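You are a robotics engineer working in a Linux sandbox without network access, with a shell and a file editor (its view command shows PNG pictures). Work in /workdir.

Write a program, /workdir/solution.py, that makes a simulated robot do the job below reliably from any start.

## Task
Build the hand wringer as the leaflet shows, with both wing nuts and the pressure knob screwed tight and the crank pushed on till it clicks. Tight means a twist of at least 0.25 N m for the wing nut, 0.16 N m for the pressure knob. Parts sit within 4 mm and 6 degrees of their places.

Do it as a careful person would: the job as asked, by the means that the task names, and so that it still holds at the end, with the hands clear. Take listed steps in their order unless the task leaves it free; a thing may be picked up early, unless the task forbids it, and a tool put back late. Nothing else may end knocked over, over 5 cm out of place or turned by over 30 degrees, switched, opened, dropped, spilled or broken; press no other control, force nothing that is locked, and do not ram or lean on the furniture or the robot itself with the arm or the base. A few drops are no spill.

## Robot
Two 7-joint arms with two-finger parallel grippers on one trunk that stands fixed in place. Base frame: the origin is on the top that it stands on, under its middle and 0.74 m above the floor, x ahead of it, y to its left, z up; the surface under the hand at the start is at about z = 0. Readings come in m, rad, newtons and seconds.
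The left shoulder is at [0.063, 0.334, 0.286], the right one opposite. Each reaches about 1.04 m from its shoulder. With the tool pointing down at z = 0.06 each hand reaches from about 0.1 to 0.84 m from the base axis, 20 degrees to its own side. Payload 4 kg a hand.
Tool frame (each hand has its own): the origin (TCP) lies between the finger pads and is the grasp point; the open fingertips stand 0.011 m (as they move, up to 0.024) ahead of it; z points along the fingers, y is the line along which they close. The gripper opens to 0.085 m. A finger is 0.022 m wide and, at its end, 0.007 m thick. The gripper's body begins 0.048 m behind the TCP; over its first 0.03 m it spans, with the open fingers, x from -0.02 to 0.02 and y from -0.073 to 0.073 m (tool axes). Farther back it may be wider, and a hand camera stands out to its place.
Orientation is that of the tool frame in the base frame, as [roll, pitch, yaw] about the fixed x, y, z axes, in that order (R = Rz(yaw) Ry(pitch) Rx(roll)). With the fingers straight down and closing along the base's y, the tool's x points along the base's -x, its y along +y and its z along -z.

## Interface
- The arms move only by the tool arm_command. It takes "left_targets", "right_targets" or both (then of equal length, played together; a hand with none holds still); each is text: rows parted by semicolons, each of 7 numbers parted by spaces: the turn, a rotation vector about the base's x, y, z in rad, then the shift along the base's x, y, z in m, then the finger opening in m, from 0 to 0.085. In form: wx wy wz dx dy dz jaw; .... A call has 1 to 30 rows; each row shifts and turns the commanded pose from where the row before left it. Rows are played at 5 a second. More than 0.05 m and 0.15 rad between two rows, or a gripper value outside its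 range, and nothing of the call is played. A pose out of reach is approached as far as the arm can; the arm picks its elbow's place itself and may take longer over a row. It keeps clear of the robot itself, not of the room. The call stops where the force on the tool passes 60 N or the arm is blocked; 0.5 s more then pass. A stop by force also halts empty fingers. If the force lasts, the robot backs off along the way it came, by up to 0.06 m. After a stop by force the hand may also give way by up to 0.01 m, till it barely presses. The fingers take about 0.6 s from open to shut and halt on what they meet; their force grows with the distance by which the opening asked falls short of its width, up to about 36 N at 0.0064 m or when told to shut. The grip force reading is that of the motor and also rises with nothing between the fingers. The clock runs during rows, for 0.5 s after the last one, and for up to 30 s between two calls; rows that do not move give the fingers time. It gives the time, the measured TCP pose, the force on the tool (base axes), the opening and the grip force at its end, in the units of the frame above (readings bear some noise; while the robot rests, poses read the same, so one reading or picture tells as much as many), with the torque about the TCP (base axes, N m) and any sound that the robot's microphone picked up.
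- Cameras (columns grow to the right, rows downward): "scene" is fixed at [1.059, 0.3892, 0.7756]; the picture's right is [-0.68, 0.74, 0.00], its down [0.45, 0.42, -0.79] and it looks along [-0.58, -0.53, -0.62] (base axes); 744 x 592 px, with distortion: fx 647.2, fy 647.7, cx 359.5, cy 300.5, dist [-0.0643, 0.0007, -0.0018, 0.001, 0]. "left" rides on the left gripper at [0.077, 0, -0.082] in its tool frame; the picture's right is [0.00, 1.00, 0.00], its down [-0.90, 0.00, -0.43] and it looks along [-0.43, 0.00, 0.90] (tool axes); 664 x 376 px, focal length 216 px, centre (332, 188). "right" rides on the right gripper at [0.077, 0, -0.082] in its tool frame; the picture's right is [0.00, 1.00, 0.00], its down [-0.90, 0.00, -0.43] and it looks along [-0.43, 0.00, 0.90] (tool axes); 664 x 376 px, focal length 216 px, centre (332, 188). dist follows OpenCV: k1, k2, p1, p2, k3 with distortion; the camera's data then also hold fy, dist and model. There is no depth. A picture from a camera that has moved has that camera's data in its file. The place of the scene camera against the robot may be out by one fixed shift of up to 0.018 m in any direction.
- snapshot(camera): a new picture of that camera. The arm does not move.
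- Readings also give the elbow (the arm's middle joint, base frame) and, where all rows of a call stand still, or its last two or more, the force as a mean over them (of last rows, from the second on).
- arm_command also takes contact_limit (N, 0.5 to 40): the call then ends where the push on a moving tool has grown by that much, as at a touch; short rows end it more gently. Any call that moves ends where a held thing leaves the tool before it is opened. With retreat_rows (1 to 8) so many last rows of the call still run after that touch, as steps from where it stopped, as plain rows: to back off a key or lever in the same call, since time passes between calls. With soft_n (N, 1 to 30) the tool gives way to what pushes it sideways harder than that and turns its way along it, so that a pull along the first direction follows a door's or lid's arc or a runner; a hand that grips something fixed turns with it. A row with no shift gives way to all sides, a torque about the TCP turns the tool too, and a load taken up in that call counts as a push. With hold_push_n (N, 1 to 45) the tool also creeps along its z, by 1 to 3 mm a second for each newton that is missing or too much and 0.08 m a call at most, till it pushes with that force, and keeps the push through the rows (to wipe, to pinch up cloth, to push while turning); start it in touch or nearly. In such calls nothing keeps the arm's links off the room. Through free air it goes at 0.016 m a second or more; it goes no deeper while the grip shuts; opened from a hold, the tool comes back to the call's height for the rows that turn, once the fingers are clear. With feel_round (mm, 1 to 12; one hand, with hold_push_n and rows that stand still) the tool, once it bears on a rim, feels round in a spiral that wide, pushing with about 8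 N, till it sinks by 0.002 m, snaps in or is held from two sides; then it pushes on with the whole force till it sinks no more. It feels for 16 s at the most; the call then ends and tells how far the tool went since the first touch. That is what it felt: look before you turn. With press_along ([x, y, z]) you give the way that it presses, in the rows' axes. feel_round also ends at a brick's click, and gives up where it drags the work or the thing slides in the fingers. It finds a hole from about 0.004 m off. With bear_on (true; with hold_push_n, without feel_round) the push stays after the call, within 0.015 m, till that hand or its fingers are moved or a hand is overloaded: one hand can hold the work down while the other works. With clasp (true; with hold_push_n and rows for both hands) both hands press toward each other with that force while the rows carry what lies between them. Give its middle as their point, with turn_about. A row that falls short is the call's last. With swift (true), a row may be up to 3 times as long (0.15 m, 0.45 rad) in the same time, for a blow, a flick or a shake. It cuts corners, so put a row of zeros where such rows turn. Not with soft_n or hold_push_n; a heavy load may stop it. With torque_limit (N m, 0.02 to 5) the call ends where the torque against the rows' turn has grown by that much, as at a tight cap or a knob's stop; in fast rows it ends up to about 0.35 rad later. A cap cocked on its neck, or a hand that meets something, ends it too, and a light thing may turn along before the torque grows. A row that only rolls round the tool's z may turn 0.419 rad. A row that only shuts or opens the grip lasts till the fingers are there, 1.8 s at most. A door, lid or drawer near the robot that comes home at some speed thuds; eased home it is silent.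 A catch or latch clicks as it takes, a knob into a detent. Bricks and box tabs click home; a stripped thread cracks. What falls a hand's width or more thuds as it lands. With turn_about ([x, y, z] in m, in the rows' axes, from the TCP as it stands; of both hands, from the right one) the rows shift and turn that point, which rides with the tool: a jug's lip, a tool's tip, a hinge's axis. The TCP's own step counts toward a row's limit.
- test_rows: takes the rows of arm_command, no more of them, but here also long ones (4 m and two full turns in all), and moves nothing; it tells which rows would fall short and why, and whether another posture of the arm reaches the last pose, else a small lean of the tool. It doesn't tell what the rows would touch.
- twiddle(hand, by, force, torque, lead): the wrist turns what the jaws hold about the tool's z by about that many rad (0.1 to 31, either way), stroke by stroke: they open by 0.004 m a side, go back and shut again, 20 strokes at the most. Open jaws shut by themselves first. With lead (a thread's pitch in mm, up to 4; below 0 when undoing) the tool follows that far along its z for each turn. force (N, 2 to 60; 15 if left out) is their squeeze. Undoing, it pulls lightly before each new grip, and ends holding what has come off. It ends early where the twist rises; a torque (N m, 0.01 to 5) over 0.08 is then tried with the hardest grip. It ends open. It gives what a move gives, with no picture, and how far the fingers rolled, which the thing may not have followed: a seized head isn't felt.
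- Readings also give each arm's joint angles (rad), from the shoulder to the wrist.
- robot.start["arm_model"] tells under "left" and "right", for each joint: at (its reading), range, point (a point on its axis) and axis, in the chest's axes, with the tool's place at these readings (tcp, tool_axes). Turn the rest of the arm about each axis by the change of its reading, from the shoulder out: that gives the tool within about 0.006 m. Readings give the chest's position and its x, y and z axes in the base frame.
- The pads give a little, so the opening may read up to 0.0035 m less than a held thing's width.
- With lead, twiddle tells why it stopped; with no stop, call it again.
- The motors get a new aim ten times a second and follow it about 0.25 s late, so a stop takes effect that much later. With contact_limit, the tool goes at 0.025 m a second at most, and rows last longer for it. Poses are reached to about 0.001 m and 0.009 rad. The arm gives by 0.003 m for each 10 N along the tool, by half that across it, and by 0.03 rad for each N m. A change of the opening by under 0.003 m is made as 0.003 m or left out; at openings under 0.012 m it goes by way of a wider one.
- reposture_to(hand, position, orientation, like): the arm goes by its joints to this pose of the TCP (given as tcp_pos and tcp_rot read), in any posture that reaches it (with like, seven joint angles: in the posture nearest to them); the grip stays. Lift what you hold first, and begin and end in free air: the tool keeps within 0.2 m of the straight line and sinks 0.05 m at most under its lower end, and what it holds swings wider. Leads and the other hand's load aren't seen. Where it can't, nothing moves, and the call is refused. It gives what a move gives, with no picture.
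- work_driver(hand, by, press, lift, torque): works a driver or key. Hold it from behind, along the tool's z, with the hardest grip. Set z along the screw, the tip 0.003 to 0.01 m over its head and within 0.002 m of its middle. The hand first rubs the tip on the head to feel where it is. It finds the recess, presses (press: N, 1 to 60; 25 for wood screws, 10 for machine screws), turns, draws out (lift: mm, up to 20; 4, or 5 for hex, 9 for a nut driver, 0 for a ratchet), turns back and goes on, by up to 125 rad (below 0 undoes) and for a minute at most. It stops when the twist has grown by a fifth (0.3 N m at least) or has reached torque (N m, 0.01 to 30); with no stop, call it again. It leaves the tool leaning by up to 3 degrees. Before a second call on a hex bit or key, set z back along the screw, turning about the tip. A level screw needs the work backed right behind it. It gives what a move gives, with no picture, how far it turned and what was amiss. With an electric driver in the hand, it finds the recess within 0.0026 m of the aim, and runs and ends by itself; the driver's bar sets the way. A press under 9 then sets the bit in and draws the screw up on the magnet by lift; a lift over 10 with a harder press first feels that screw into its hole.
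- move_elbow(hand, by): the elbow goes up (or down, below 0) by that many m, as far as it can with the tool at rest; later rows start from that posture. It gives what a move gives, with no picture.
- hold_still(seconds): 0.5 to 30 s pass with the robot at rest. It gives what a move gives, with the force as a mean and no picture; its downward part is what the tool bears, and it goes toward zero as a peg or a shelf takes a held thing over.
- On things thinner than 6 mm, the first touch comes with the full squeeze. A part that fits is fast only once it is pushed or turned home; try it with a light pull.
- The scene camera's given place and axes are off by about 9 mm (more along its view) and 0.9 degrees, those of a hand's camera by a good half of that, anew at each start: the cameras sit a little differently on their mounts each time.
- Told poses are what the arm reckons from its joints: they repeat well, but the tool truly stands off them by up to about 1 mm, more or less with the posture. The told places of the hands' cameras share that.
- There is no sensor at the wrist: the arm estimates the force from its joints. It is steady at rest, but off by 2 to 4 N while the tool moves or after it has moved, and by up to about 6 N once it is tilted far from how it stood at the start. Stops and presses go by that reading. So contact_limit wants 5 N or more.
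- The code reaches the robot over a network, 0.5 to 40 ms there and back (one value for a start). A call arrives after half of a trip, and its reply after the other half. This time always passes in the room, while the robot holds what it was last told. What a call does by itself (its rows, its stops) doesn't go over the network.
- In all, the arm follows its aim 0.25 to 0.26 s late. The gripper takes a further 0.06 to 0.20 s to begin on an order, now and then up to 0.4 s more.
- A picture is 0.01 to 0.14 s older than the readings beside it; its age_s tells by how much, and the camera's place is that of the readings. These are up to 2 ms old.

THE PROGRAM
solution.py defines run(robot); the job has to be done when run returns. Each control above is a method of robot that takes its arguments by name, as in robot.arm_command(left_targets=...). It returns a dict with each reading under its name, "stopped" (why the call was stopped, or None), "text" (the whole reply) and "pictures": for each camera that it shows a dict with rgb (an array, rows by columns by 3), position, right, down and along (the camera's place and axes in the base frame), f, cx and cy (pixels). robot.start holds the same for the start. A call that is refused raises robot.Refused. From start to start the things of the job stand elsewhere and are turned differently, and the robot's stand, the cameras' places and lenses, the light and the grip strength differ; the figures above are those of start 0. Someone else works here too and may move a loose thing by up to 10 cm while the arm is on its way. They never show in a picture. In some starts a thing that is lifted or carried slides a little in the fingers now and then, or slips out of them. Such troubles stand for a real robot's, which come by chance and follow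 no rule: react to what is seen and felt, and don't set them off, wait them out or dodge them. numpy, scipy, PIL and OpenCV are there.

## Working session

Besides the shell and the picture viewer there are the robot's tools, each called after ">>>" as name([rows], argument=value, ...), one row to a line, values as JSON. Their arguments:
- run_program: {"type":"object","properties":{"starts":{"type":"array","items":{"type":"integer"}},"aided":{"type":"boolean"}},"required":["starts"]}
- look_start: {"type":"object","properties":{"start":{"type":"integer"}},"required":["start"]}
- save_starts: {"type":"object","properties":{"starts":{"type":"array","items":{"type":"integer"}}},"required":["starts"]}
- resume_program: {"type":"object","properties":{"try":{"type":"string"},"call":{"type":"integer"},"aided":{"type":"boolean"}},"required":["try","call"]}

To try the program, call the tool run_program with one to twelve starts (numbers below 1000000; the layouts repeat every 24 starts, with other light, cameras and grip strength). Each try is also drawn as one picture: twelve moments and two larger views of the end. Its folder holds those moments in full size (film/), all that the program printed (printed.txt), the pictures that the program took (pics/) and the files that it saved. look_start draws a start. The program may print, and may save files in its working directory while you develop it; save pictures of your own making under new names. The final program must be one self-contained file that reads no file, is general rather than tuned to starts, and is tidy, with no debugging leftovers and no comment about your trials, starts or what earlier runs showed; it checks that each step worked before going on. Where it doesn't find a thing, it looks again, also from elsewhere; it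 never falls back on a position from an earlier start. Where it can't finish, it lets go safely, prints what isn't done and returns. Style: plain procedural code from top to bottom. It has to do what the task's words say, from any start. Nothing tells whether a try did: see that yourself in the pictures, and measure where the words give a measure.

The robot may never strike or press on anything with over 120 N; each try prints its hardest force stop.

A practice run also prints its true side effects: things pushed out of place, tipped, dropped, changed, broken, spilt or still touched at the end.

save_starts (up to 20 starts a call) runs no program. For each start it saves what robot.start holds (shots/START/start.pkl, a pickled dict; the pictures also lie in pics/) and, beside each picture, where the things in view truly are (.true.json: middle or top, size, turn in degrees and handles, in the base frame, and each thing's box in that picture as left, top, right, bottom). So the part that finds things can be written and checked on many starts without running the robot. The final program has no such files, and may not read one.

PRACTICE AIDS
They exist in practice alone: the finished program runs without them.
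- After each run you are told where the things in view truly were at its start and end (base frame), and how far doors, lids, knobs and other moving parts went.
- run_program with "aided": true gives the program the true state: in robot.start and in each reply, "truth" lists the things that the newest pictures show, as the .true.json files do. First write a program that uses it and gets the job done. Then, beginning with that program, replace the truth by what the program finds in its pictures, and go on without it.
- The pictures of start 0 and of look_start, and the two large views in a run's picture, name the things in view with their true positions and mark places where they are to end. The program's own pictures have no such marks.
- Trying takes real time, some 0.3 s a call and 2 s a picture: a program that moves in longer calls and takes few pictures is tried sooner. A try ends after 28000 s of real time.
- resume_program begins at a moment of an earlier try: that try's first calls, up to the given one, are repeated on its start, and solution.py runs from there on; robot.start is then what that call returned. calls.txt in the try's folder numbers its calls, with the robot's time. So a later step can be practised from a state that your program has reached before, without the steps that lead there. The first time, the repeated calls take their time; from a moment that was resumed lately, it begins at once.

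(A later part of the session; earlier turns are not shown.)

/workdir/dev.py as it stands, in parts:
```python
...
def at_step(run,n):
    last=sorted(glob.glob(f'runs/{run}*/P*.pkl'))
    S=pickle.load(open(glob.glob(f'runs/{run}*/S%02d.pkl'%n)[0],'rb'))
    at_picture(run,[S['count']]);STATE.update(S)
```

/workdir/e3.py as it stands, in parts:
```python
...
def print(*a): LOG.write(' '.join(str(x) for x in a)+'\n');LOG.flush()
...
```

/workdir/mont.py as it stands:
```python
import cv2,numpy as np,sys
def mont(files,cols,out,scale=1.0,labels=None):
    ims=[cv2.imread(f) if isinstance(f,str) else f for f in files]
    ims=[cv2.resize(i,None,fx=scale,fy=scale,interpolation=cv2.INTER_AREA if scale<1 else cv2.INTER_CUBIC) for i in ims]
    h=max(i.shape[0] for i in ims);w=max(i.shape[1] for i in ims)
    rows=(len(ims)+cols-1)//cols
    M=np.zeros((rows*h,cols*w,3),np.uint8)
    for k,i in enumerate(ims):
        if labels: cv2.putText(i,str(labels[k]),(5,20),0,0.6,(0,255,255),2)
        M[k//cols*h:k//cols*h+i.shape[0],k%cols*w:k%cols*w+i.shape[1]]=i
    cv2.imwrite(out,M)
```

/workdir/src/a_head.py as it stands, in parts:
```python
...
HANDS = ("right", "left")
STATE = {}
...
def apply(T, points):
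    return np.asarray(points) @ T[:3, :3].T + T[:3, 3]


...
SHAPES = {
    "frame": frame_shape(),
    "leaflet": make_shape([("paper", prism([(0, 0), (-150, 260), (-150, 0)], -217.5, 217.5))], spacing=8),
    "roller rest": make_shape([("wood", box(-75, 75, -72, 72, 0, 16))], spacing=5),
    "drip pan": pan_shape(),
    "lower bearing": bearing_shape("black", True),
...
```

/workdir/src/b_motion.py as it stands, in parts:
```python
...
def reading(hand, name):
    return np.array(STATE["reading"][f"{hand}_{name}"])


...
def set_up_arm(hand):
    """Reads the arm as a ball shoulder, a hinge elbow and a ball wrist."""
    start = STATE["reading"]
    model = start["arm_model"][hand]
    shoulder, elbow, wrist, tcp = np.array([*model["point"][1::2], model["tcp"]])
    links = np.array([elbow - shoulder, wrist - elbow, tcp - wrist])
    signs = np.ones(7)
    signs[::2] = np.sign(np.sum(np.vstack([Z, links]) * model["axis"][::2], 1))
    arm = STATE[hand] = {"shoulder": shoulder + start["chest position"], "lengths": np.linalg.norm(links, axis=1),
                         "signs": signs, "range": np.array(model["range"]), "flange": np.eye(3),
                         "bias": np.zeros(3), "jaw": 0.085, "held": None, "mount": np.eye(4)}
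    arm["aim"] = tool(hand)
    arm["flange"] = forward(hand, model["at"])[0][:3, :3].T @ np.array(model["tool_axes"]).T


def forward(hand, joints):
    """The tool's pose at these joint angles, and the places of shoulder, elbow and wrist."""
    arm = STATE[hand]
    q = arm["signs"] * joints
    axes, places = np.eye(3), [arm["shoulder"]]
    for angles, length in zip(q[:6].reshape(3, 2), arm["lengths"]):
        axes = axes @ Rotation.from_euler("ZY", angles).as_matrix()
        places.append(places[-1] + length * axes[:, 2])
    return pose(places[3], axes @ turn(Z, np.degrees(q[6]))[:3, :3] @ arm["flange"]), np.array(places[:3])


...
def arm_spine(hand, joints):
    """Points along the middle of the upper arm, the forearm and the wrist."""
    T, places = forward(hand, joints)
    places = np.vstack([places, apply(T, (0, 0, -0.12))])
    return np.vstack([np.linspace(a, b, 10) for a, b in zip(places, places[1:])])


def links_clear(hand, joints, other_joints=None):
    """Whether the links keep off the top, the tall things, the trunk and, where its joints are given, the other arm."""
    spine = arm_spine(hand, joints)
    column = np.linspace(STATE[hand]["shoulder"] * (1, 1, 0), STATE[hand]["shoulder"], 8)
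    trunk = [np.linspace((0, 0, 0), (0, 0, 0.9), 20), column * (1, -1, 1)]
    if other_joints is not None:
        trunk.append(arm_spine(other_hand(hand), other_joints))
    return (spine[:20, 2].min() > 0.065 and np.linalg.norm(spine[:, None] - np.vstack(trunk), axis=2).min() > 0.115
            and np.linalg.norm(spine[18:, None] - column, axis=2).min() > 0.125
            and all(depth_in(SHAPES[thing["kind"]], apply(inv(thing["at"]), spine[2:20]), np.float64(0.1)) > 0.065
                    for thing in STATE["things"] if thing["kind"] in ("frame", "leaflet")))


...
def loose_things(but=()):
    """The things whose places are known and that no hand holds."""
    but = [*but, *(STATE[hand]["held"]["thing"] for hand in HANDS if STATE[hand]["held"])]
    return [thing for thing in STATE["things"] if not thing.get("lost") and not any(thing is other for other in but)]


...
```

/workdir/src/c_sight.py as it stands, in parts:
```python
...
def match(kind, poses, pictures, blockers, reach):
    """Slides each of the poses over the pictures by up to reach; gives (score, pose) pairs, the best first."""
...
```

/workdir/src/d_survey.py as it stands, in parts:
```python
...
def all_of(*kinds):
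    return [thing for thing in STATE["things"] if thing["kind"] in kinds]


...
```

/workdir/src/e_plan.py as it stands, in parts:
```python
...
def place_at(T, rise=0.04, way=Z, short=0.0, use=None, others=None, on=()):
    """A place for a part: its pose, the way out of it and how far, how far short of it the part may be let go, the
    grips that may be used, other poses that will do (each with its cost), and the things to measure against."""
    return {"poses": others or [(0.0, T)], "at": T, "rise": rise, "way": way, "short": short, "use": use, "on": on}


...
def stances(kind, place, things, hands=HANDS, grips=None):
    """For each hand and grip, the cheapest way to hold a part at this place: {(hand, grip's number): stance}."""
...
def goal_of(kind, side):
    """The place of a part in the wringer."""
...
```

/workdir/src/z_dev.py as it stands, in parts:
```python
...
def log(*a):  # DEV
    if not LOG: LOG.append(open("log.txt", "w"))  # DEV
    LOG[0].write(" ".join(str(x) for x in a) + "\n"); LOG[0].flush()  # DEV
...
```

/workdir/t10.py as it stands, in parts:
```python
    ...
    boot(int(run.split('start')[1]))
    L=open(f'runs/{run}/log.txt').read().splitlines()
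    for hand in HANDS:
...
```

```bash
cd /workdir; awk '/CHECKPOINT 14/,/CHECKPOINT 15/' runs/019_start48/log.txt | cut -c1-190 | tail -n +71 | grep -v "judge\|sweep\| fit " | head -36; for s in 49 55; do grep -B4 -A1 refused runs/019_start$s/log.txt | grep -v "^[0-9]* snap\|picture" | cut -c1-170| head -24; done
```

```text
  held feed board slid [ 0.029 -0.194  0.204] 0.4 0.83
  TRUTH 117 est-true [-0.86   0.357  0.054] yaw 30.6 121.0 tilt 0 true in frame [176.859 188.226 281.861]
717 arm_command {} 1641.1 
    left off [ 0.     0.203 -0.154] 0.2 q [ 0.023  0.826 -0.038  1.916  1.531 -1.524 -1.967] F [ 1.1 -0.9  2.9] T [ 0.62 -0.48 -0.02] w 24.8
718 arm_command {'contact_limit': 14} 1643.6 
    left off [ 0.197  0.1   -0.65 ] 0.2 q [ 0.117  0.834 -0.07   1.895  1.435 -1.456 -1.97 ] F [0.6 0.7 1.3] T [ 0.5  -0.56  0.24] w 24.8
719 arm_command {} 1644.7 
    left off [-0.003  0.2   -0.25 ] 0.2 q [ 0.117  0.833 -0.07   1.895  1.435 -1.456 -1.972] F [ 0.5 -0.2  1. ] T [ 0.38 -0.55  0.19] w 10.7
  gripped feed board 10.7 of 10.7 42.9
720 arm_command {} 1645.7 
    right off [ 0.047 -0.292 -0.129] 0.3 q [ 0.471  0.459 -0.01   1.281  0.002  1.4    1.618] F [ 0.4  0.9 -1.2] T [-0.06  0.1  -0.06] w 58.1
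721 arm_command {} 1647.2 
    right off [ 0.147  0.208 -0.129] 0.3 q [ 0.468  0.449 -0.016  1.105  0.005  1.585  1.616] F [ 1.1  0.6 -0.1] T [-0.14  0.15  0.01] w 58.1
TROUBLE the left hand found no way to its goal
route left [array([ 0.492, -0.051,  0.282]), array([ 0.477, -0.281,  0.126])] [ 0.477 -0.281  0.126]
722 reposture_to {'hand': 'left'} 1651.3 
    left off [-0.558 -0.811 -0.218] 0.2 q [ 0.595  1.251 -0.056  1.52   0.995 -1.318 -1.848] F [ 1.  -2.1  2.1] T [ 0.7  -0.57  0.04] w 10.7
723 arm_command {'contact_limit': 14} 1654.2 
    left off [-0.458  0.189 -0.718] 0.2 q [ 0.597  1.386 -0.047  1.435  0.988 -1.351 -1.81 ] F [-0.5 -1.1  1.9] T [ 0.61 -0.46  0.35] w 10.7
724 arm_command {} 1655.3 
    left off [-0.258  0.289 -0.718] 0.2 q [ 0.597  1.386 -0.047  1.435  0.99  -1.351 -1.81 ] F [-0.3 -1.1  1.1] T [ 0.56 -0.54  0.4 ] w 25.2
725 arm_command {} 1657.0 
    left off [0.246 0.292 0.196] 0.2 q [ 0.518  1.36  -0.009  1.564  1.052 -1.452 -1.754] F [-0.4 -1.3  0.6] T [ 0.48 -0.66  0.34] w 25.2
route left [array([ 0.476, -0.221,  0.116]), array([0.283, 0.534, 0.36 ])] [0.283 0.534 0.36 ]
726 arm_command {} 1658.2 
    left off [ 0.046 -0.008 -0.404] 0.3 q [ 0.51   1.246 -0.026  1.635  1.063 -1.417 -1.785] F [ 2.4 -0.9 -0.8] T [ 0.39 -0.53 -0.14] w 25.2
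NOTE heard key thud, thud
727 reposture_to {'hand': 'left'} 1661.9  NOTE heard: thud, thud
    left off [-0.175  0.177 -0.297] 0.2 q [ 0.154  0.934 -0.07   1.639  0.824 -0.674 -1.536] F [-2.3 -0.2  3.6] T [ 0.58 -0.05  0.37] w 24.8
728 reposture_to {'hand': 'left'} 1664.6 
    left off [ 0.042 -0.52   0.191] 0.2 q [-0.14   0.614 -0.04   1.662  0.552  0.028 -1.316] F [-4.5  0.5  3.8] T [-0.09 -0.16 -0.11] w 24.8
729 reposture_to {'hand': 'left'} 1667.4 
    left off [-0.9    0.019  0.711] 0.3 q [-0.447  0.293 -0.019  1.688  0.258  0.737 -1.054] F [-2.2 -0.3  1.4] T [ 0.22 -0.2  -0.32] w 24.8
730 reposture_to {'hand': 'left'} 1670.2 
    left off [-0.234 -0.416 -0.321] 0.3 q [-0.63  -0.024  0.105  1.714  0.005  1.454 -0.834] F [-2.7  2.9  0.6] T [-0.16 -0.15  0.06] w 24.8
731 arm_command {} 1671.3 
route left [array([0.246, 0.39 , 0.268]), array([0.084, 0.227, 0.269])] [0.084 0.227 0.269]
213 reposture_to {'hand': 'left'} 501.0 
    left off [-0.327 -0.401  0.227] 0.3 q [ 0.23  -0.368 -0.113  2.243 -0.054  1.26   0.473] F [ 0.7  1.7 -0.4] T [-0.21  0.1   0.1 ] w 85.3
refused it found no way there; nothing moved
route left [array([0.196, 0.263, 0.273]), array([0.084, 0.227, 0.319])] [0.084 0.227 0.269]
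refused it found no way there; nothing moved
route left [array([0.196, 0.263, 0.323]), array([0.084, 0.227, 0.269])] [0.084 0.227 0.269]
214 arm_command {} 502.2 
    left off [ 0.073 -0.301  0.327] 0.4 q [ 0.232 -0.4   -0.099  2.094 -0.051  1.438  0.473] F [0.9 1.5 0.2] T [-0.19  0.11 -0.07] w 85.3
refused it found no way there; nothing moved
route left [array([0.196, 0.263, 0.323]), array([0.077, 0.234, 0.269])] [0.077 0.234 0.269]
--
route right [array([ 0.069, -0.093,  0.408]), array([-0.187, -0.251,  0.73 ]), array([0.247, 0.043, 0.467])] [0.247 0.043 0.307]
234 arm_command {} 555.1 
    right off [-0.051  0.49   0.533] 0.2 q [ 1.452 -0.182 -0.058  1.693 -0.009  1.628 -1.51 ] F [-0.8  0.7 -0.6] T [-0.06 -0.14  0.07] w 85.3
refused it found no way there; nothing moved
route right [array([ 0.069, -0.093,  0.508]), array([ 0.42 , -0.172,  0.71 ]), array([0.247, 0.043, 0.467])] [0.247 0.043 0.307]
    right off [ 0.499 -0.237  0.005] 0.5 q [-0.717 -0.031  0.038  1.717  0.003  1.461 -0.82 ] F [-0.4  0.1  0.6] T [-0.06 -0.06 -0.06] w 72.0
route left [array([ 0.414, -0.159,  0.204]), array([ 0.173, -0.256,  0.113])] [ 0.173 -0.256  0.113]
77 reposture_to {'hand': 'left'} 223.4 
    left off [-0.265  0.058  0.328] 0.2 q [ 0.902  0.939 -0.229  1.004 -0.145  1.356  0.29 ] F [-0.7 -2.7  1.8] T [ 0.17 -0.12 -0.31] w 85.2
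refused it found no way there; nothing moved
route left [array([ 0.294, -0.212,  0.138]), array([ 0.173, -0.256,  0.163])] [ 0.173 -0.256  0.113]
refused it found no way there; nothing moved
route left [array([ 0.294, -0.212,  0.188]), array([ 0.173, -0.256,  0.113])] [ 0.173 -0.256  0.113]
78 arm_command {} 225.0 
    left off [-0.165  0.058 -0.072] 0.2 q [ 0.904  0.895 -0.232  0.927 -0.147  1.47   0.26 ] F [-0.1 -0.6  0. ] T [-0.22  0.01 -0.22] w 85.2
refused it found no way there; nothing moved
route left [array([ 0.294, -0.212,  0.188]), array([ 0.168, -0.217,  0.113])] [ 0.168 -0.217  0.113]
--
    left off [-0.315 -0.501 -0.313] 0.2 q [ 1.093  0.862 -0.707  1.007 -2.616 -1.429 -1.583] F [-1.6 -0.3  1.4] T [ 0.08 -0.29 -0.11] w 43.6
94 arm_command {} 290.8  NOTE left hand out of reach, approached as far as the arm can: row 1 (row 1: the arm would meet the other arm; short by 0.011 m and 0.0 rad)
    left off [ 0.185 -0.001 78.587] 0.2 q [ 1.086  0.878 -0.702  1.051 -2.608 -1.377 -1.595] F [-0.1 -2.3  0.9] T [ 0.19  0.04 -0.05] w 43.6
route left [array([ 0.174, -0.256,  0.191]), array([ 0.174, -0.256,  0.162])] [ 0.174 -0.256  0.112]
refused it found no way there; nothing moved
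route left [array([ 0.174, -0.256,  0.191]), array([ 0.174, -0.256,  0.212])] [ 0.174 -0.256  0.112]
--
    left off [-0.115  0.099  0.387] 0.2 q [ 1.089  0.86  -0.71   1.009 -2.616 -1.429 -1.583] F [-0.3 -0.6 -1.3] T [ 0.04 -0.07 -0.13] w 43.6
96 arm_command {} 292.6  NOTE left hand out of reach, approached as far as the arm can: row 1 (row 1: the arm would meet the other arm; short by 0.011 m and 0.0 rad)
    left off [-0.315  0.499 77.887] 0.2 q [ 1.093  0.871 -0.679  1.056 -2.625 -1.368 -1.587] F [ 0.9 -0.2  1.6] T [-0.09  0.07 -0.01] w 43.6
route left [array([ 0.174, -0.256,  0.19 ]), array([ 0.169, -0.217,  0.112])] [ 0.169 -0.217  0.112]
```

```bash
cd /workdir; for s in 48 49 50 51 52 53 54 55; do echo == $s; python3 - <<EOF
import re,numpy as np
for l in open('runs/019_start$s/log.txt'):
    m=re.match(r'\s+held (.*) slid \[(.*?)\] (\S+) (\S+)',l)
    if m:
        v=np.array(m[2].split(),float)
        if np.abs(v).max()>1.8 or float(m[3])>3.5: print('  held',m[1],v.round(1),m[3],m[4])
    m=re.match(r'refound (.*) (\S+) moved \[(.*?)\] (\S+)',l)
    if m:
        v=np.array(m[3].split(),float)
        if np.abs(v).max()>6: print('  MOVED',m[1],v.round(0),m[4],m[2])
    if 'slipped' in l or 'heard key' in l and 'snap' not in l: print('  ',l.strip()[:100])
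EOF
done
```

```text
== 48
  MOVED upper bearing [23. 83.  0.] 5.1 2.19
   NOTE heard key thud, thud
== 49
   NOTE heard key thud
  MOVED lower roller [  37.  184. -271.] 44.5 1.72
  MOVED lower roller [-10.  11. -54.] 15.0 1.77
  held upper roller [ 0.1  4.4 -8.1] 3.1 0.74
  held leaf spring [ 0.1 -0.  -4.8] 0.3 0.75
== 50
== 51
  held drip pan [-0.  -4.1  0.7] 0.6 0.75
  MOVED lower bearing [-34.   2.  -0.] 178.6 2.03
  MOVED lower bearing [-41.   2.   0.] 179.6 1.97
== 52
  MOVED feed board [-15.  48.   1.] 178.5 2.25
  MOVED crank [  4.   2. -10.] 11.9 1.92
== 53
  MOVED feed board [137. 323. -61.] 6.8 2.11
  held crank [ 0.9  4.  -0.1] 1.8 0.64
== 54
== 55
```

```bash
cd /workdir; n=$(grep -n "heard key thud" runs/019_start49/log.txt | head -1 | cut -d: -f1); sed -n "$((n-14)),$((n+150))p" runs/019_start49/log.txt | grep -v "judge\|sweep\| fit \|^picture\|registered\|snapshot" | cut -c1-200 | sed -E 's/ q \[[^]]*\]//; s/ T \[[^]]*\]//' | head -70; cat runs/019_start49/printed.txt | head -20
```

```text
    right off [ 0.371 -0.041 10.037] 0.2 F [-1.9 -1.2 -0.6] w 38.9
  left 8.0 slack 0.003
190 arm_command {} 435.0 
    right off [-0.629 -0.141 -0.563] 0.2 F [-0.5  0.5 -4.9] w 38.9
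TROUBLE the lower roller didn't go into its place
plan lower roller 100 42
PLAN lower roller [('right', 0.1, 0.0), ('right', 0.4, 0.0)] [ 0.    -0.259 -0.966] [ 0.     4.048 15.109]
route right [array([0.269, 0.249, 0.125]), array([0.269, 0.226, 0.231])] [0.269 0.226 0.231]
191 arm_command {} 437.2 
    right off [-0.329  0.259 -0.263] 0.1 F [-1.1 -1.2 -4.7] w 38.9
192 reposture_to {'hand': 'right'} 442.6 
    right off [ 0.13  -0.267 -0.374] 0.3 F [-0.9 -0.8 -5.1] w 38.9
NOTE heard key thud
194 arm_command {} 443.6  NOTE heard: thud
    right off [0.13  0.233 0.426] 0.3 F [0.7 0.7 1.6] w 54.4
route right [array([0.269, 0.226, 0.231]), array([0.255, 0.235, 0.133])] [0.255 0.235 0.133]
195 reposture_to {'hand': 'right'} 449.5 
    right off [-0.034 -0.101  0.336] 0.2 F [-0.6  0.2  1.2] w 54.4
route right [array([0.255, 0.235, 0.133]), array([ 0.278, -0.535,  0.36 ])] [ 0.278 -0.535  0.36 ]
197 reposture_to {'hand': 'right'} 453.5 
    right off [ 0.426 -0.166  0.269] 0.1 F [-1.7  1.2  0.9] w 54.4
198 reposture_to {'hand': 'right'} 456.0 
    right off [ 0.077 -0.28  -0.104] 0.1 F [1.5 0.4 0.5] w 54.4
199 reposture_to {'hand': 'right'} 458.4 
    right off [-0.743 -0.491  0.461] 0.2 F [ 2.  -0.3  0.8] w 54.4
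200 arm_command {} 459.1 
    left off [ 0.03  -0.87   0.342] 0.3 F [0.8 0.  0. ] w 85.3
route left [array([0.283, 0.534, 0.36 ]), array([0.331, 0.227, 0.181])] [0.331 0.227 0.181]
201 reposture_to {'hand': 'left'} 464.9 
    left off [-0.412 -0.615  0.026] 0.2 F [1.3 0.6 0.6] w 85.3
202 reposture_to {'hand': 'left'} 470.4 
    left off [ 0.085 -0.553 -0.098] 0.2 F [0.5 0.8 0.1] w 85.3
route left [array([0.33 , 0.227, 0.181]), array([0.192, 0.199, 0.181])] [0.192 0.199 0.181]
204 reposture_to {'hand': 'left'} 475.7 
    left off [-0.475 -0.783  0.028] 0.3 F [ 1.4  0.9 -0.7] w 85.3
205 reposture_to {'hand': 'left'} 480.8 
    left off [-0.378 -0.581  0.204] 0.3 F [ 0.3  1.7 -0.6] w 85.3
207 arm_command {} 482.2 
    left off [-0.378 -0.681  0.204] 0.4 F [ 0.3  1.7 -0.6] w 85.3
route left [array([0.191, 0.199, 0.181]), array([0.41 , 0.227, 0.269])] [0.41  0.227 0.269]
208 reposture_to {'hand': 'left'} 487.7 
    left off [-0.07  -0.845 -0.249] 0.1 F [ 0.1 -0.3 -0.8] w 85.3
209 reposture_to {'hand': 'left'} 493.1 
    left off [-0.123 -1.014  0.437] 0.4 F [ 0.4 -0.2  0. ] w 85.3
route left [array([0.409, 0.227, 0.269]), array([0.247, 0.39 , 0.269])] [0.247 0.39  0.269]
211 reposture_to {'hand': 'left'} 496.1 
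    left off [-0.479 -0.441 -0.361] 0.2 F [0.2 0.6 0.4] w 85.3
route left [array([0.246, 0.39 , 0.268]), array([0.084, 0.227, 0.269])] [0.084 0.227 0.269]
213 reposture_to {'hand': 'left'} 501.0 
    left off [-0.327 -0.401  0.227] 0.3 F [ 0.7  1.7 -0.4] w 85.3
refused it found no way there; nothing moved
route left [array([0.196, 0.263, 0.273]), array([0.084, 0.227, 0.319])] [0.084 0.227 0.269]
refused it found no way there; nothing moved
route left [array([0.196, 0.263, 0.323]), array([0.084, 0.227, 0.269])] [0.084 0.227 0.269]
214 arm_command {} 502.2 
    left off [ 0.073 -0.301  0.327] 0.4 F [0.9 1.5 0.2] w 85.3
refused it found no way there; nothing moved
route left [array([0.196, 0.263, 0.323]), array([0.077, 0.234, 0.269])] [0.077 0.234 0.269]
215 reposture_to {'hand': 'left'} 507.4 
    left off [ 0.111 -0.457  0.355] 0.1 F [0.8 1.5 0.9] w 85.3
216 reposture_to {'hand': 'left'} 512.6 
    left off [-0.007 -0.958 -0.304] 0.2 F [1.1 0.8 0.4] w 85.3
route left [array([0.077, 0.234, 0.268]), array([0.247, 0.064, 0.269])] [0.247 0.064 0.269]
218 reposture_to {'hand': 'left'} 515.8 
    left off [ 0.166  0.167 -0.275] 0.2 F [0.  0.8 0.6] w 85.3
route left [array([0.247, 0.064, 0.268]), array([0.283, 0.534, 0.36 ])] [0.283 0.534 0.36 ]
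220 reposture_to {'hand': 'left'} 520.0 
    left off [0.441 0.334 0.693] 0.3 F [0.5 0.5 0. ] w 85.3
221 reposture_to {'hand': 'left'} 523.1 
    left off [-0.68   0.523 -0.201] 0.1 F [0.1 1.1 0.8] w 85.3
Trying again: the lower roller didn't go into its place.
Trying again: no grip was found that brings the crank to its place.
Trying again: no grip was found that brings the crank to its place.
Trying again: no grip was found that brings the crank to its place.
Trying again: no grip was found that brings the crank to its place.
Trying again: no grip was found that brings the crank to its place.
Trying again: no grip was found that brings the crank to its place.
Trying again: no grip was found that brings the crank to its place.
Trying again: no grip was found that brings the crank to its place.
Trying again: no grip was found that brings the crank to its place.
Trying again: no grip was found that brings the crank to its place.
FATAL the crank couldn't be brought to its place
```

View /workdir/runs/019_start49/film.png

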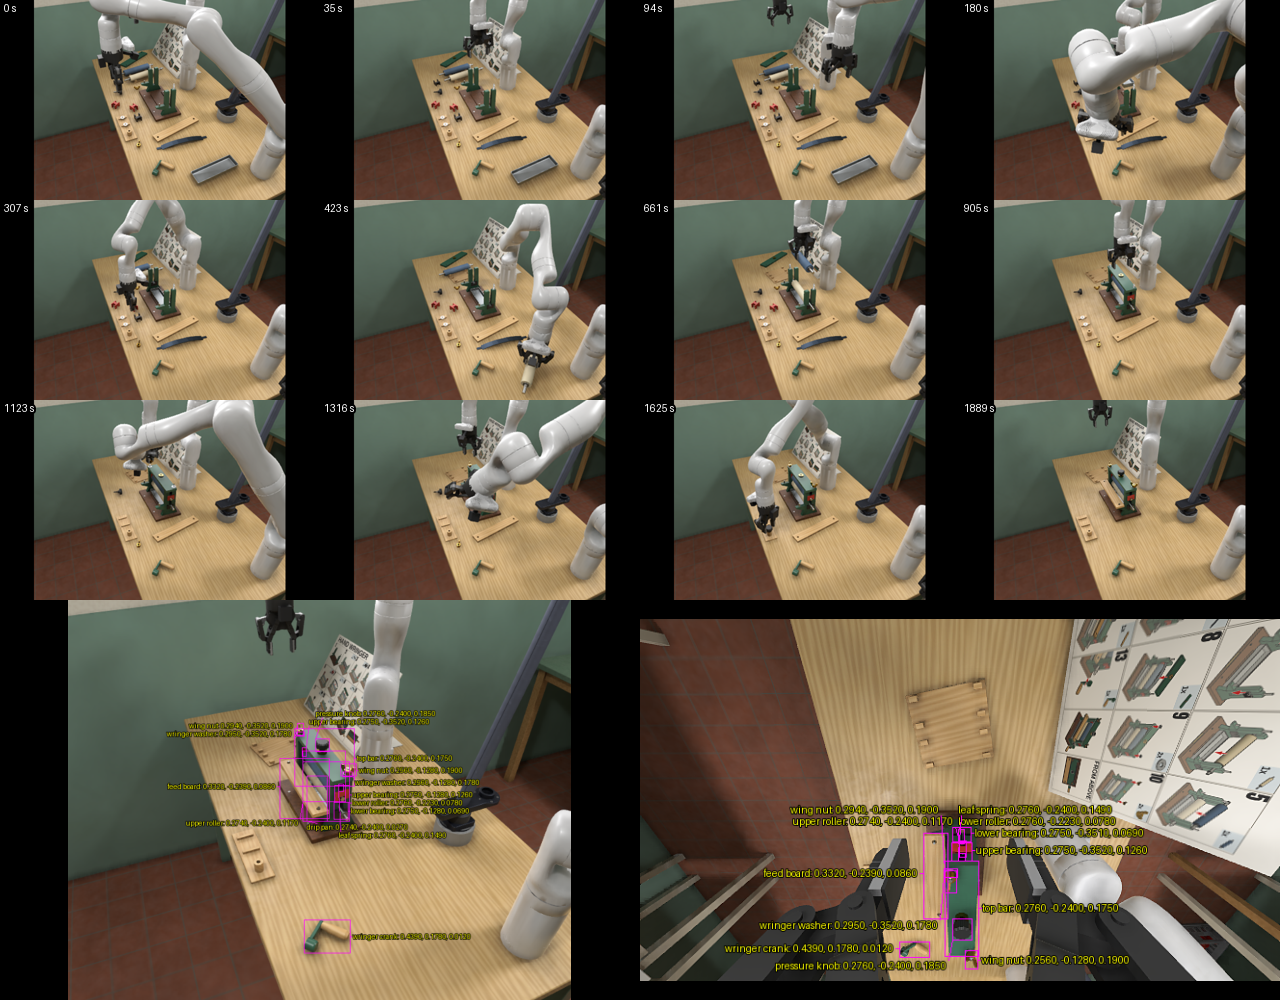

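```bash
cd /workdir; cat >> dev.py <<'EOF'
COL={'brown':(40,70,120),'green':(60,130,50),'steel':(170,170,170),'black':(30,30,30),'red':(40,40,200),'cream':(190,225,235),'blue':(160,110,70),'slate':(90,70,60),'brass':(40,160,200),'wood':(110,170,215),'paper':(235,235,235),'hand':(200,0,200)}
def topview(extra=(),k=650,things=None):
    im=np.full((int(1.0*k),int(1.6*k),3),255,np.uint8)
    def uv(P):P=np.atleast_2d(P);return np.c_[(P[:,1]+1.0)*k,(P[:,0]+0.15)*k]
    for h in HANDS:cv2.circle(im,uv(STATE[h]['shoulder'])[0].astype(int),int(.047*k),(0,0,0),1)
    items=[(SHAPES[t['kind']],t['at']) for t in (things or STATE['things'])]+list(extra)
    ps=[(apply(T,c),col) for s,T in items for c,col in zip(s['corners'],s['colours'])]
    for P,col in sorted(ps,key=lambda p:p[0][:,2].max()):
        H=cv2.convexHull((uv(P)*16).astype(np.int32))
        if col!='hand':cv2.fillConvexPoly(im,H,COL[col],cv2.LINE_AA,4)
        cv2.polylines(im,[H],True,(0,0,0) if col!='hand' else COL[col],1,cv2.LINE_AA,4)
    return im
EOF
cat > t11.py <<'EOF'
exec(open('dev.py').read())
ims=[]
for run,n in (('019_start49',3),('019_start50',13),('019_start51',2),('019_start52',13)):
    try: at_step(run,n)
    except IndexError: at_step(run,n-1)
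    im=topview(k=500);cv2.putText(im,run,(10,20),0,.6,(0,0,0));ims.append(im[:430])
cv2.imwrite('v/a.png',np.vstack([np.hstack(ims[:2]),np.hstack(ims[2:])]))
print(STATE['right']['range'],STATE['right']['lengths'],STATE['right']['shoulder'])
EOF
python3 t11.py; grep -n "PLAN\|^plan\|refound\|TROUBLE\|CHECK" runs/019_start51/log.txt | cut -c1-160 | head -24;  grep -n "PLAN lower ro\|^plan lower ro" runs/019_start*/log.txt | cut -c1-170
```

```text
[[-3.054  3.054]
 [-2.199  2.199]
 [-3.054  3.054]
 [ 0.035  2.531]
 [-3.054  3.054]
 [-2.042  2.042]
 [-3.054  3.054]] [0.421 0.314 0.31 ] [ 0.065 -0.328  0.286]
314:CHECKPOINT 0 calls 44 clock 98.4 cpu 48
315:plan drip pan 216 48
316:PLAN drip pan [('right', 0.0, 0.0), ('right', 0.5, 0.0)] [ 0.  0. -1.] [ 0.    14.    28.568]
339:refound drip pan 1.79 moved [-2.175 -0.446 -1.745] 0.1 low -1.2
426:CHECKPOINT 1 calls 76 clock 181.0 cpu 54
427:plan lower bearing 32 64
428:PLAN lower bearing [('right', 1.5, 0.0), ('right', 1.3, 0.0)] [ 0.     0.707 -0.707] [  0.   -23.15  27.15]
463:refound lower bearing 2.03 moved [-34.307   1.963  -0.123] 178.6 low -0.5
465:plan lower bearing 32 64
466:PLAN lower bearing [('right', 1.7, 0.0), ('right', 1.3, 0.0)] [ 0.     0.707 -0.707] [ 0.   -5.15 27.15]
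490:refound lower bearing 1.97 moved [-41.047   1.528   0.074] 179.6 low -0.7
492:plan lower bearing 0 64
493:TROUBLE the fingers have no room at the lower bearing
494:plan lower bearing 0 64
495:TROUBLE the fingers have no room at the lower bearing
496:plan lower bearing 0 64
497:TROUBLE the fingers have no room at the lower bearing
498:plan lower bearing 0 64
499:TROUBLE the fingers have no room at the lower bearing
500:plan lower bearing 0 64
501:TROUBLE the fingers have no room at the lower bearing
502:plan lower bearing 0 64
503:TROUBLE the fingers have no room at the lower bearing
504:plan lower bearing 0 64
runs/019_start48/log.txt:626:plan lower roller 60 56
runs/019_start48/log.txt:627:PLAN lower roller [('right', 0.5, 0.0), ('right', 0.3, 0.0)] [ 0.  0. -1.] [ 0.    14.    15.642]
runs/019_start49/log.txt:639:plan lower roller 40 42
runs/019_start49/log.txt:640:PLAN lower roller [('right', 0.8, 0.0), ('right', 0.0, 0.0)] [ 0.  0. -1.] [ 0.     0.    15.642]
runs/019_start49/log.txt:776:plan lower roller 100 42
runs/019_start49/log.txt:777:PLAN lower roller [('right', 0.1, 0.0), ('right', 0.4, 0.0)] [ 0.    -0.259 -0.966] [ 0.     4.048 15.109]
runs/019_start49/log.txt:940:plan lower roller 124 42
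runs/019_start49/log.txt:941:PLAN lower roller [('right', 0.1, 0.0), ('right', 0.4, 0.0)] [ 0.    -0.259 -0.966] [ 0.     4.048 15.109]
runs/019_start50/log.txt:695:plan lower roller 48 56
runs/019_start50/log.txt:696:PLAN lower roller [('right', 0.7, 0.0), ('right', 0.3, 0.0)] [ 0.  0. -1.] [ 0.    14.    15.642]
runs/019_start52/log.txt:630:plan lower roller 40 68
runs/019_start52/log.txt:631:PLAN lower roller [('right', 0.5, 0.0), ('right', 0.2, 0.0)] [ 0.  0. -1.] [ 0.    14.    15.642]
runs/019_start53/log.txt:624:plan lower roller 40 58
runs/019_start53/log.txt:625:PLAN lower roller [('right', 0.5, 0.0), ('right', 0.3, 0.0)] [ 0.  0. -1.] [ 0.    14.    15.642]
runs/019_start54/log.txt:596:plan lower roller 60 58
runs/019_start54/log.txt:597:PLAN lower roller [('right', 0.5, 0.0), ('right', 0.3, 0.0)] [ 0.  0. -1.] [ 0.    14.    15.642]
runs/019_start55/log.txt:1142:plan lower roller 38 44
runs/019_start55/log.txt:1143:PLAN lower roller [('right', 0.6, 0.0), ('right', 0.5, 0.0)] [ 0.  0. -1.] [ 0.    25.    15.642]
```

View /workdir/v/a.png

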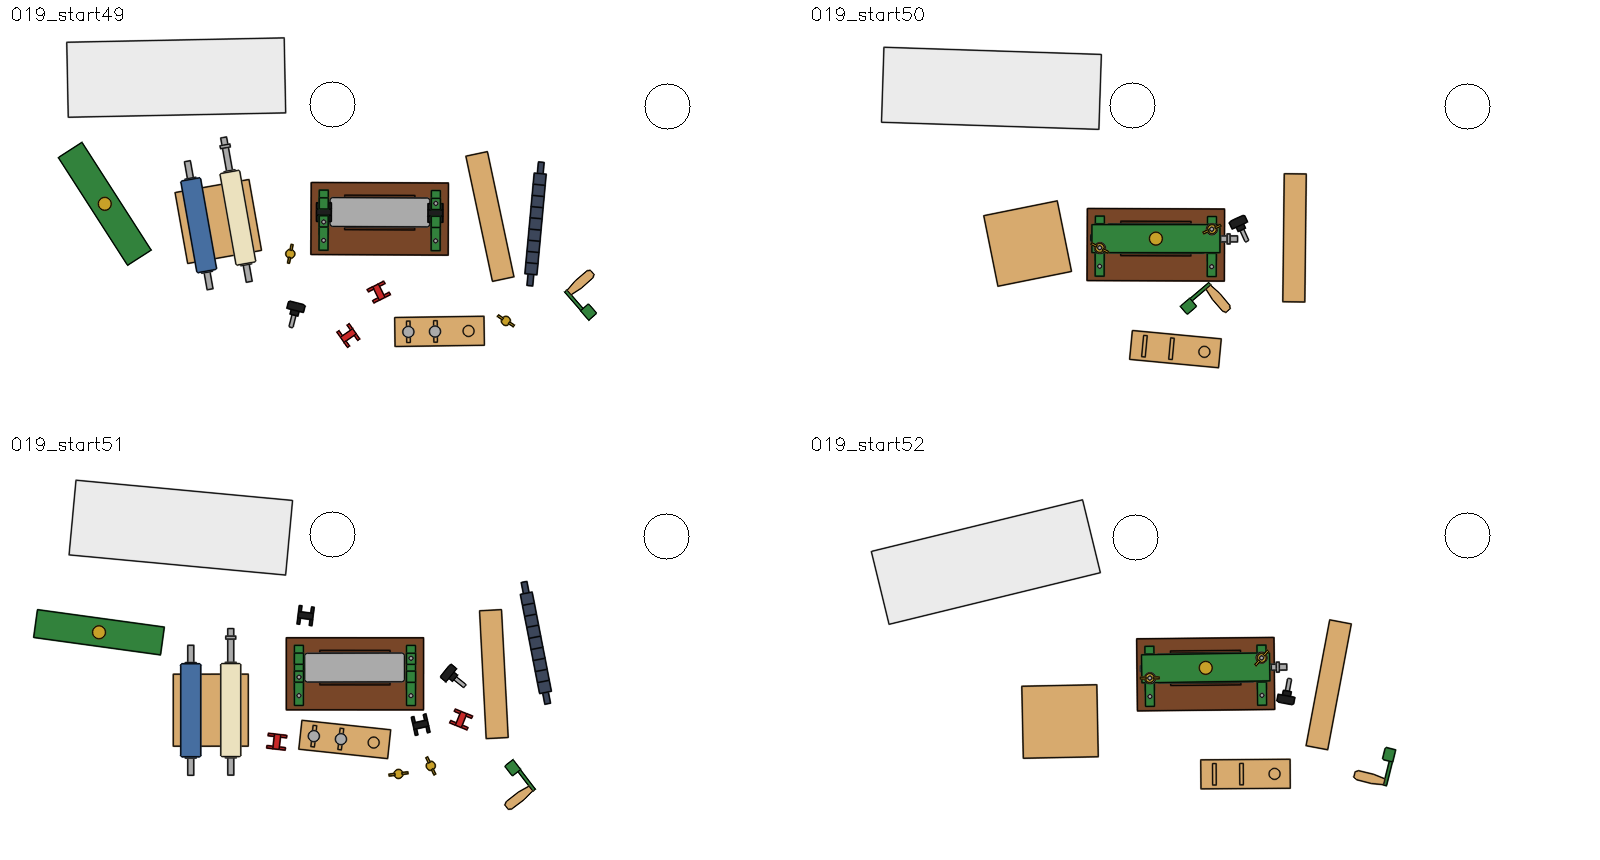

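```bash
cd /workdir; cat > t12.py <<'EOF'
exec(open('dev.py').read())
from collections import Counter
at_step('019_start49',3)
th=all_of('lower roller')[0];things=loose_things([th])
s=stances(th['kind'],place_at(th['at']),things);e=stances(th['kind'],goal_of(th['kind'],0),things)
for nm,d in(('start',s),('end',e)):print(nm,Counter((h,round(v['grip']['at'][0,1]),round(v['grip']['opening']*1e3)) for (h,n),v in d.items()))
at_step('019_start49',15)
th=all_of('crank')[0];things=loose_things([th]);print(th['at'][2,:3])
s=stances(th['kind'],place_at(th['at']),things);e=stances(th['kind'],goal_of(th['kind'],0),things)
for nm,d in(('start',s),('end',e)):print(nm,[(h[0],n,tuple(v['grip']['at'][:3,2].round(1)),round(v['cost'],1)) for (h,n),v in d.items() if v['grip']['use']==''][:14].__repr__().replace('np.float64',''))
# distances at refusals / accepted
import re
for run in ('019_start55','019_start49','019_start52','019_start53','019_start50'):
    at_step(run,0);q={h:reading(h,'joint angles') for h in HANDS};out=[];prev=''
    for l in open(f'runs/{run}/log.txt'):
        m=re.match(r'\s+(left|right) off .* q \[(.*?)\]',l)
        if m:
            q[m[1]]=np.array(m[2].split(),float)
            a,b=(arm_spine(h,q[h]) for h in HANDS);D=np.linalg.norm(a[:,None]-b,axis=2)
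            out.append((round(D.min(),3),np.unravel_index(D.argmin(),D.shape),'meet' in prev))
        prev=l
    print(run,[(float(d),int(i[0]),int(i[1]),m) for d,i,m in sorted(set(out))[:5]])
EOF
python3 t12.py; grep -h "out of reach" runs/019*/log.txt | sed -E 's/.*\(row [0-9]+: //; s/short by.*//' | sort | uniq -c
```

```text
start Counter({('right', 1, 54): 10, ('right', -1, 54): 10, ('right', 1, 47): 10, ('right', -1, 47): 10})
end Counter({('left', -1, 54): 9, ('left', -1, 47): 9, ('left', 1, 54): 6, ('left', 1, 47): 6, ('right', -1, 54): 5, ('right', -1, 47): 5, ('right', 1, 54): 1, ('right', 1, 47): 1})
[-1.     0.009  0.004]
start [('r', 0, ((1.0), (0.0), (0.0)), (0.0)), ('l', 0, ((1.0), (0.0), (0.0)), (0.0)), ('r', 1, ((1.0), (0.0), (0.0)), (0.0)), ('l', 1, ((1.0), (0.0), (0.0)), (0.0)), ('r', 2, ((1.0), (0.0), (0.0)), (0.0)), ('l', 2, ((1.0), (0.0), (0.0)), (0.0)), ('r', 3, ((1.0), (0.0), (0.0)), (0.0)), ('l', 3, ((1.0), (0.0), (0.0)), (0.0))]
end [('r', 4, ((-1.0), (0.0), (0.0)), (2.3)), ('l', 4, ((-1.0), (0.0), (0.0)), (2.3)), ('r', 5, ((-1.0), (0.0), (0.0)), (2.3)), ('l', 5, ((-1.0), (0.0), (0.0)), (2.3)), ('r', 6, ((-1.0), (0.0), (0.0)), (2.3)), ('l', 6, ((-1.0), (0.0), (0.0)), (2.3)), ('r', 7, ((-1.0), (0.0), (0.0)), (2.3)), ('l', 7, ((-1.0), (0.0), (0.0)), (2.3)), ('l', 8, ((-0.7), (-0.7), (0.0)), (2.9)), ('r', 8, ((-0.7), (-0.7), (0.0)), (2.8)), ('l', 9, ((-0.7), (-0.7), (0.0)), (2.9)), ('r', 9, ((-0.7), (-0.7), (0.0)), (2.8)), ('r', 10, ((0.7), (-0.7), (0.0)), (2.8)), ('r', 11, ((0.7), (-0.7), (0.0)), (2.9))]
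019_start55 [(0.123, 5, 29, True), (0.124, 4, 29, False), (0.137, 4, 29, False), (0.139, 2, 28, True), (0.141, 5, 29, False)]
019_start49 [(0.123, 4, 29, True), (0.124, 4, 29, True), (0.125, 4, 29, False), (0.137, 4, 29, False), (0.138, 4, 29, False)]
019_start52 [(0.154, 23, 29, False), (0.172, 25, 0, False), (0.174, 22, 0, False), (0.174, 23, 0, False), (0.174, 24, 0, False)]
019_start53 [(0.134, 3, 21, False), (0.138, 3, 21, False), (0.139, 3, 21, False), (0.172, 2, 23, False), (0.174, 13, 19, False)]
019_start50 [(0.116, 4, 29, True), (0.117, 4, 29, True), (0.128, 4, 29, False), (0.139, 5, 29, False), (0.144, 3, 29, False)]
     27 the arm would meet the other arm; 
      5 the arm would meet the robot's body; 
```

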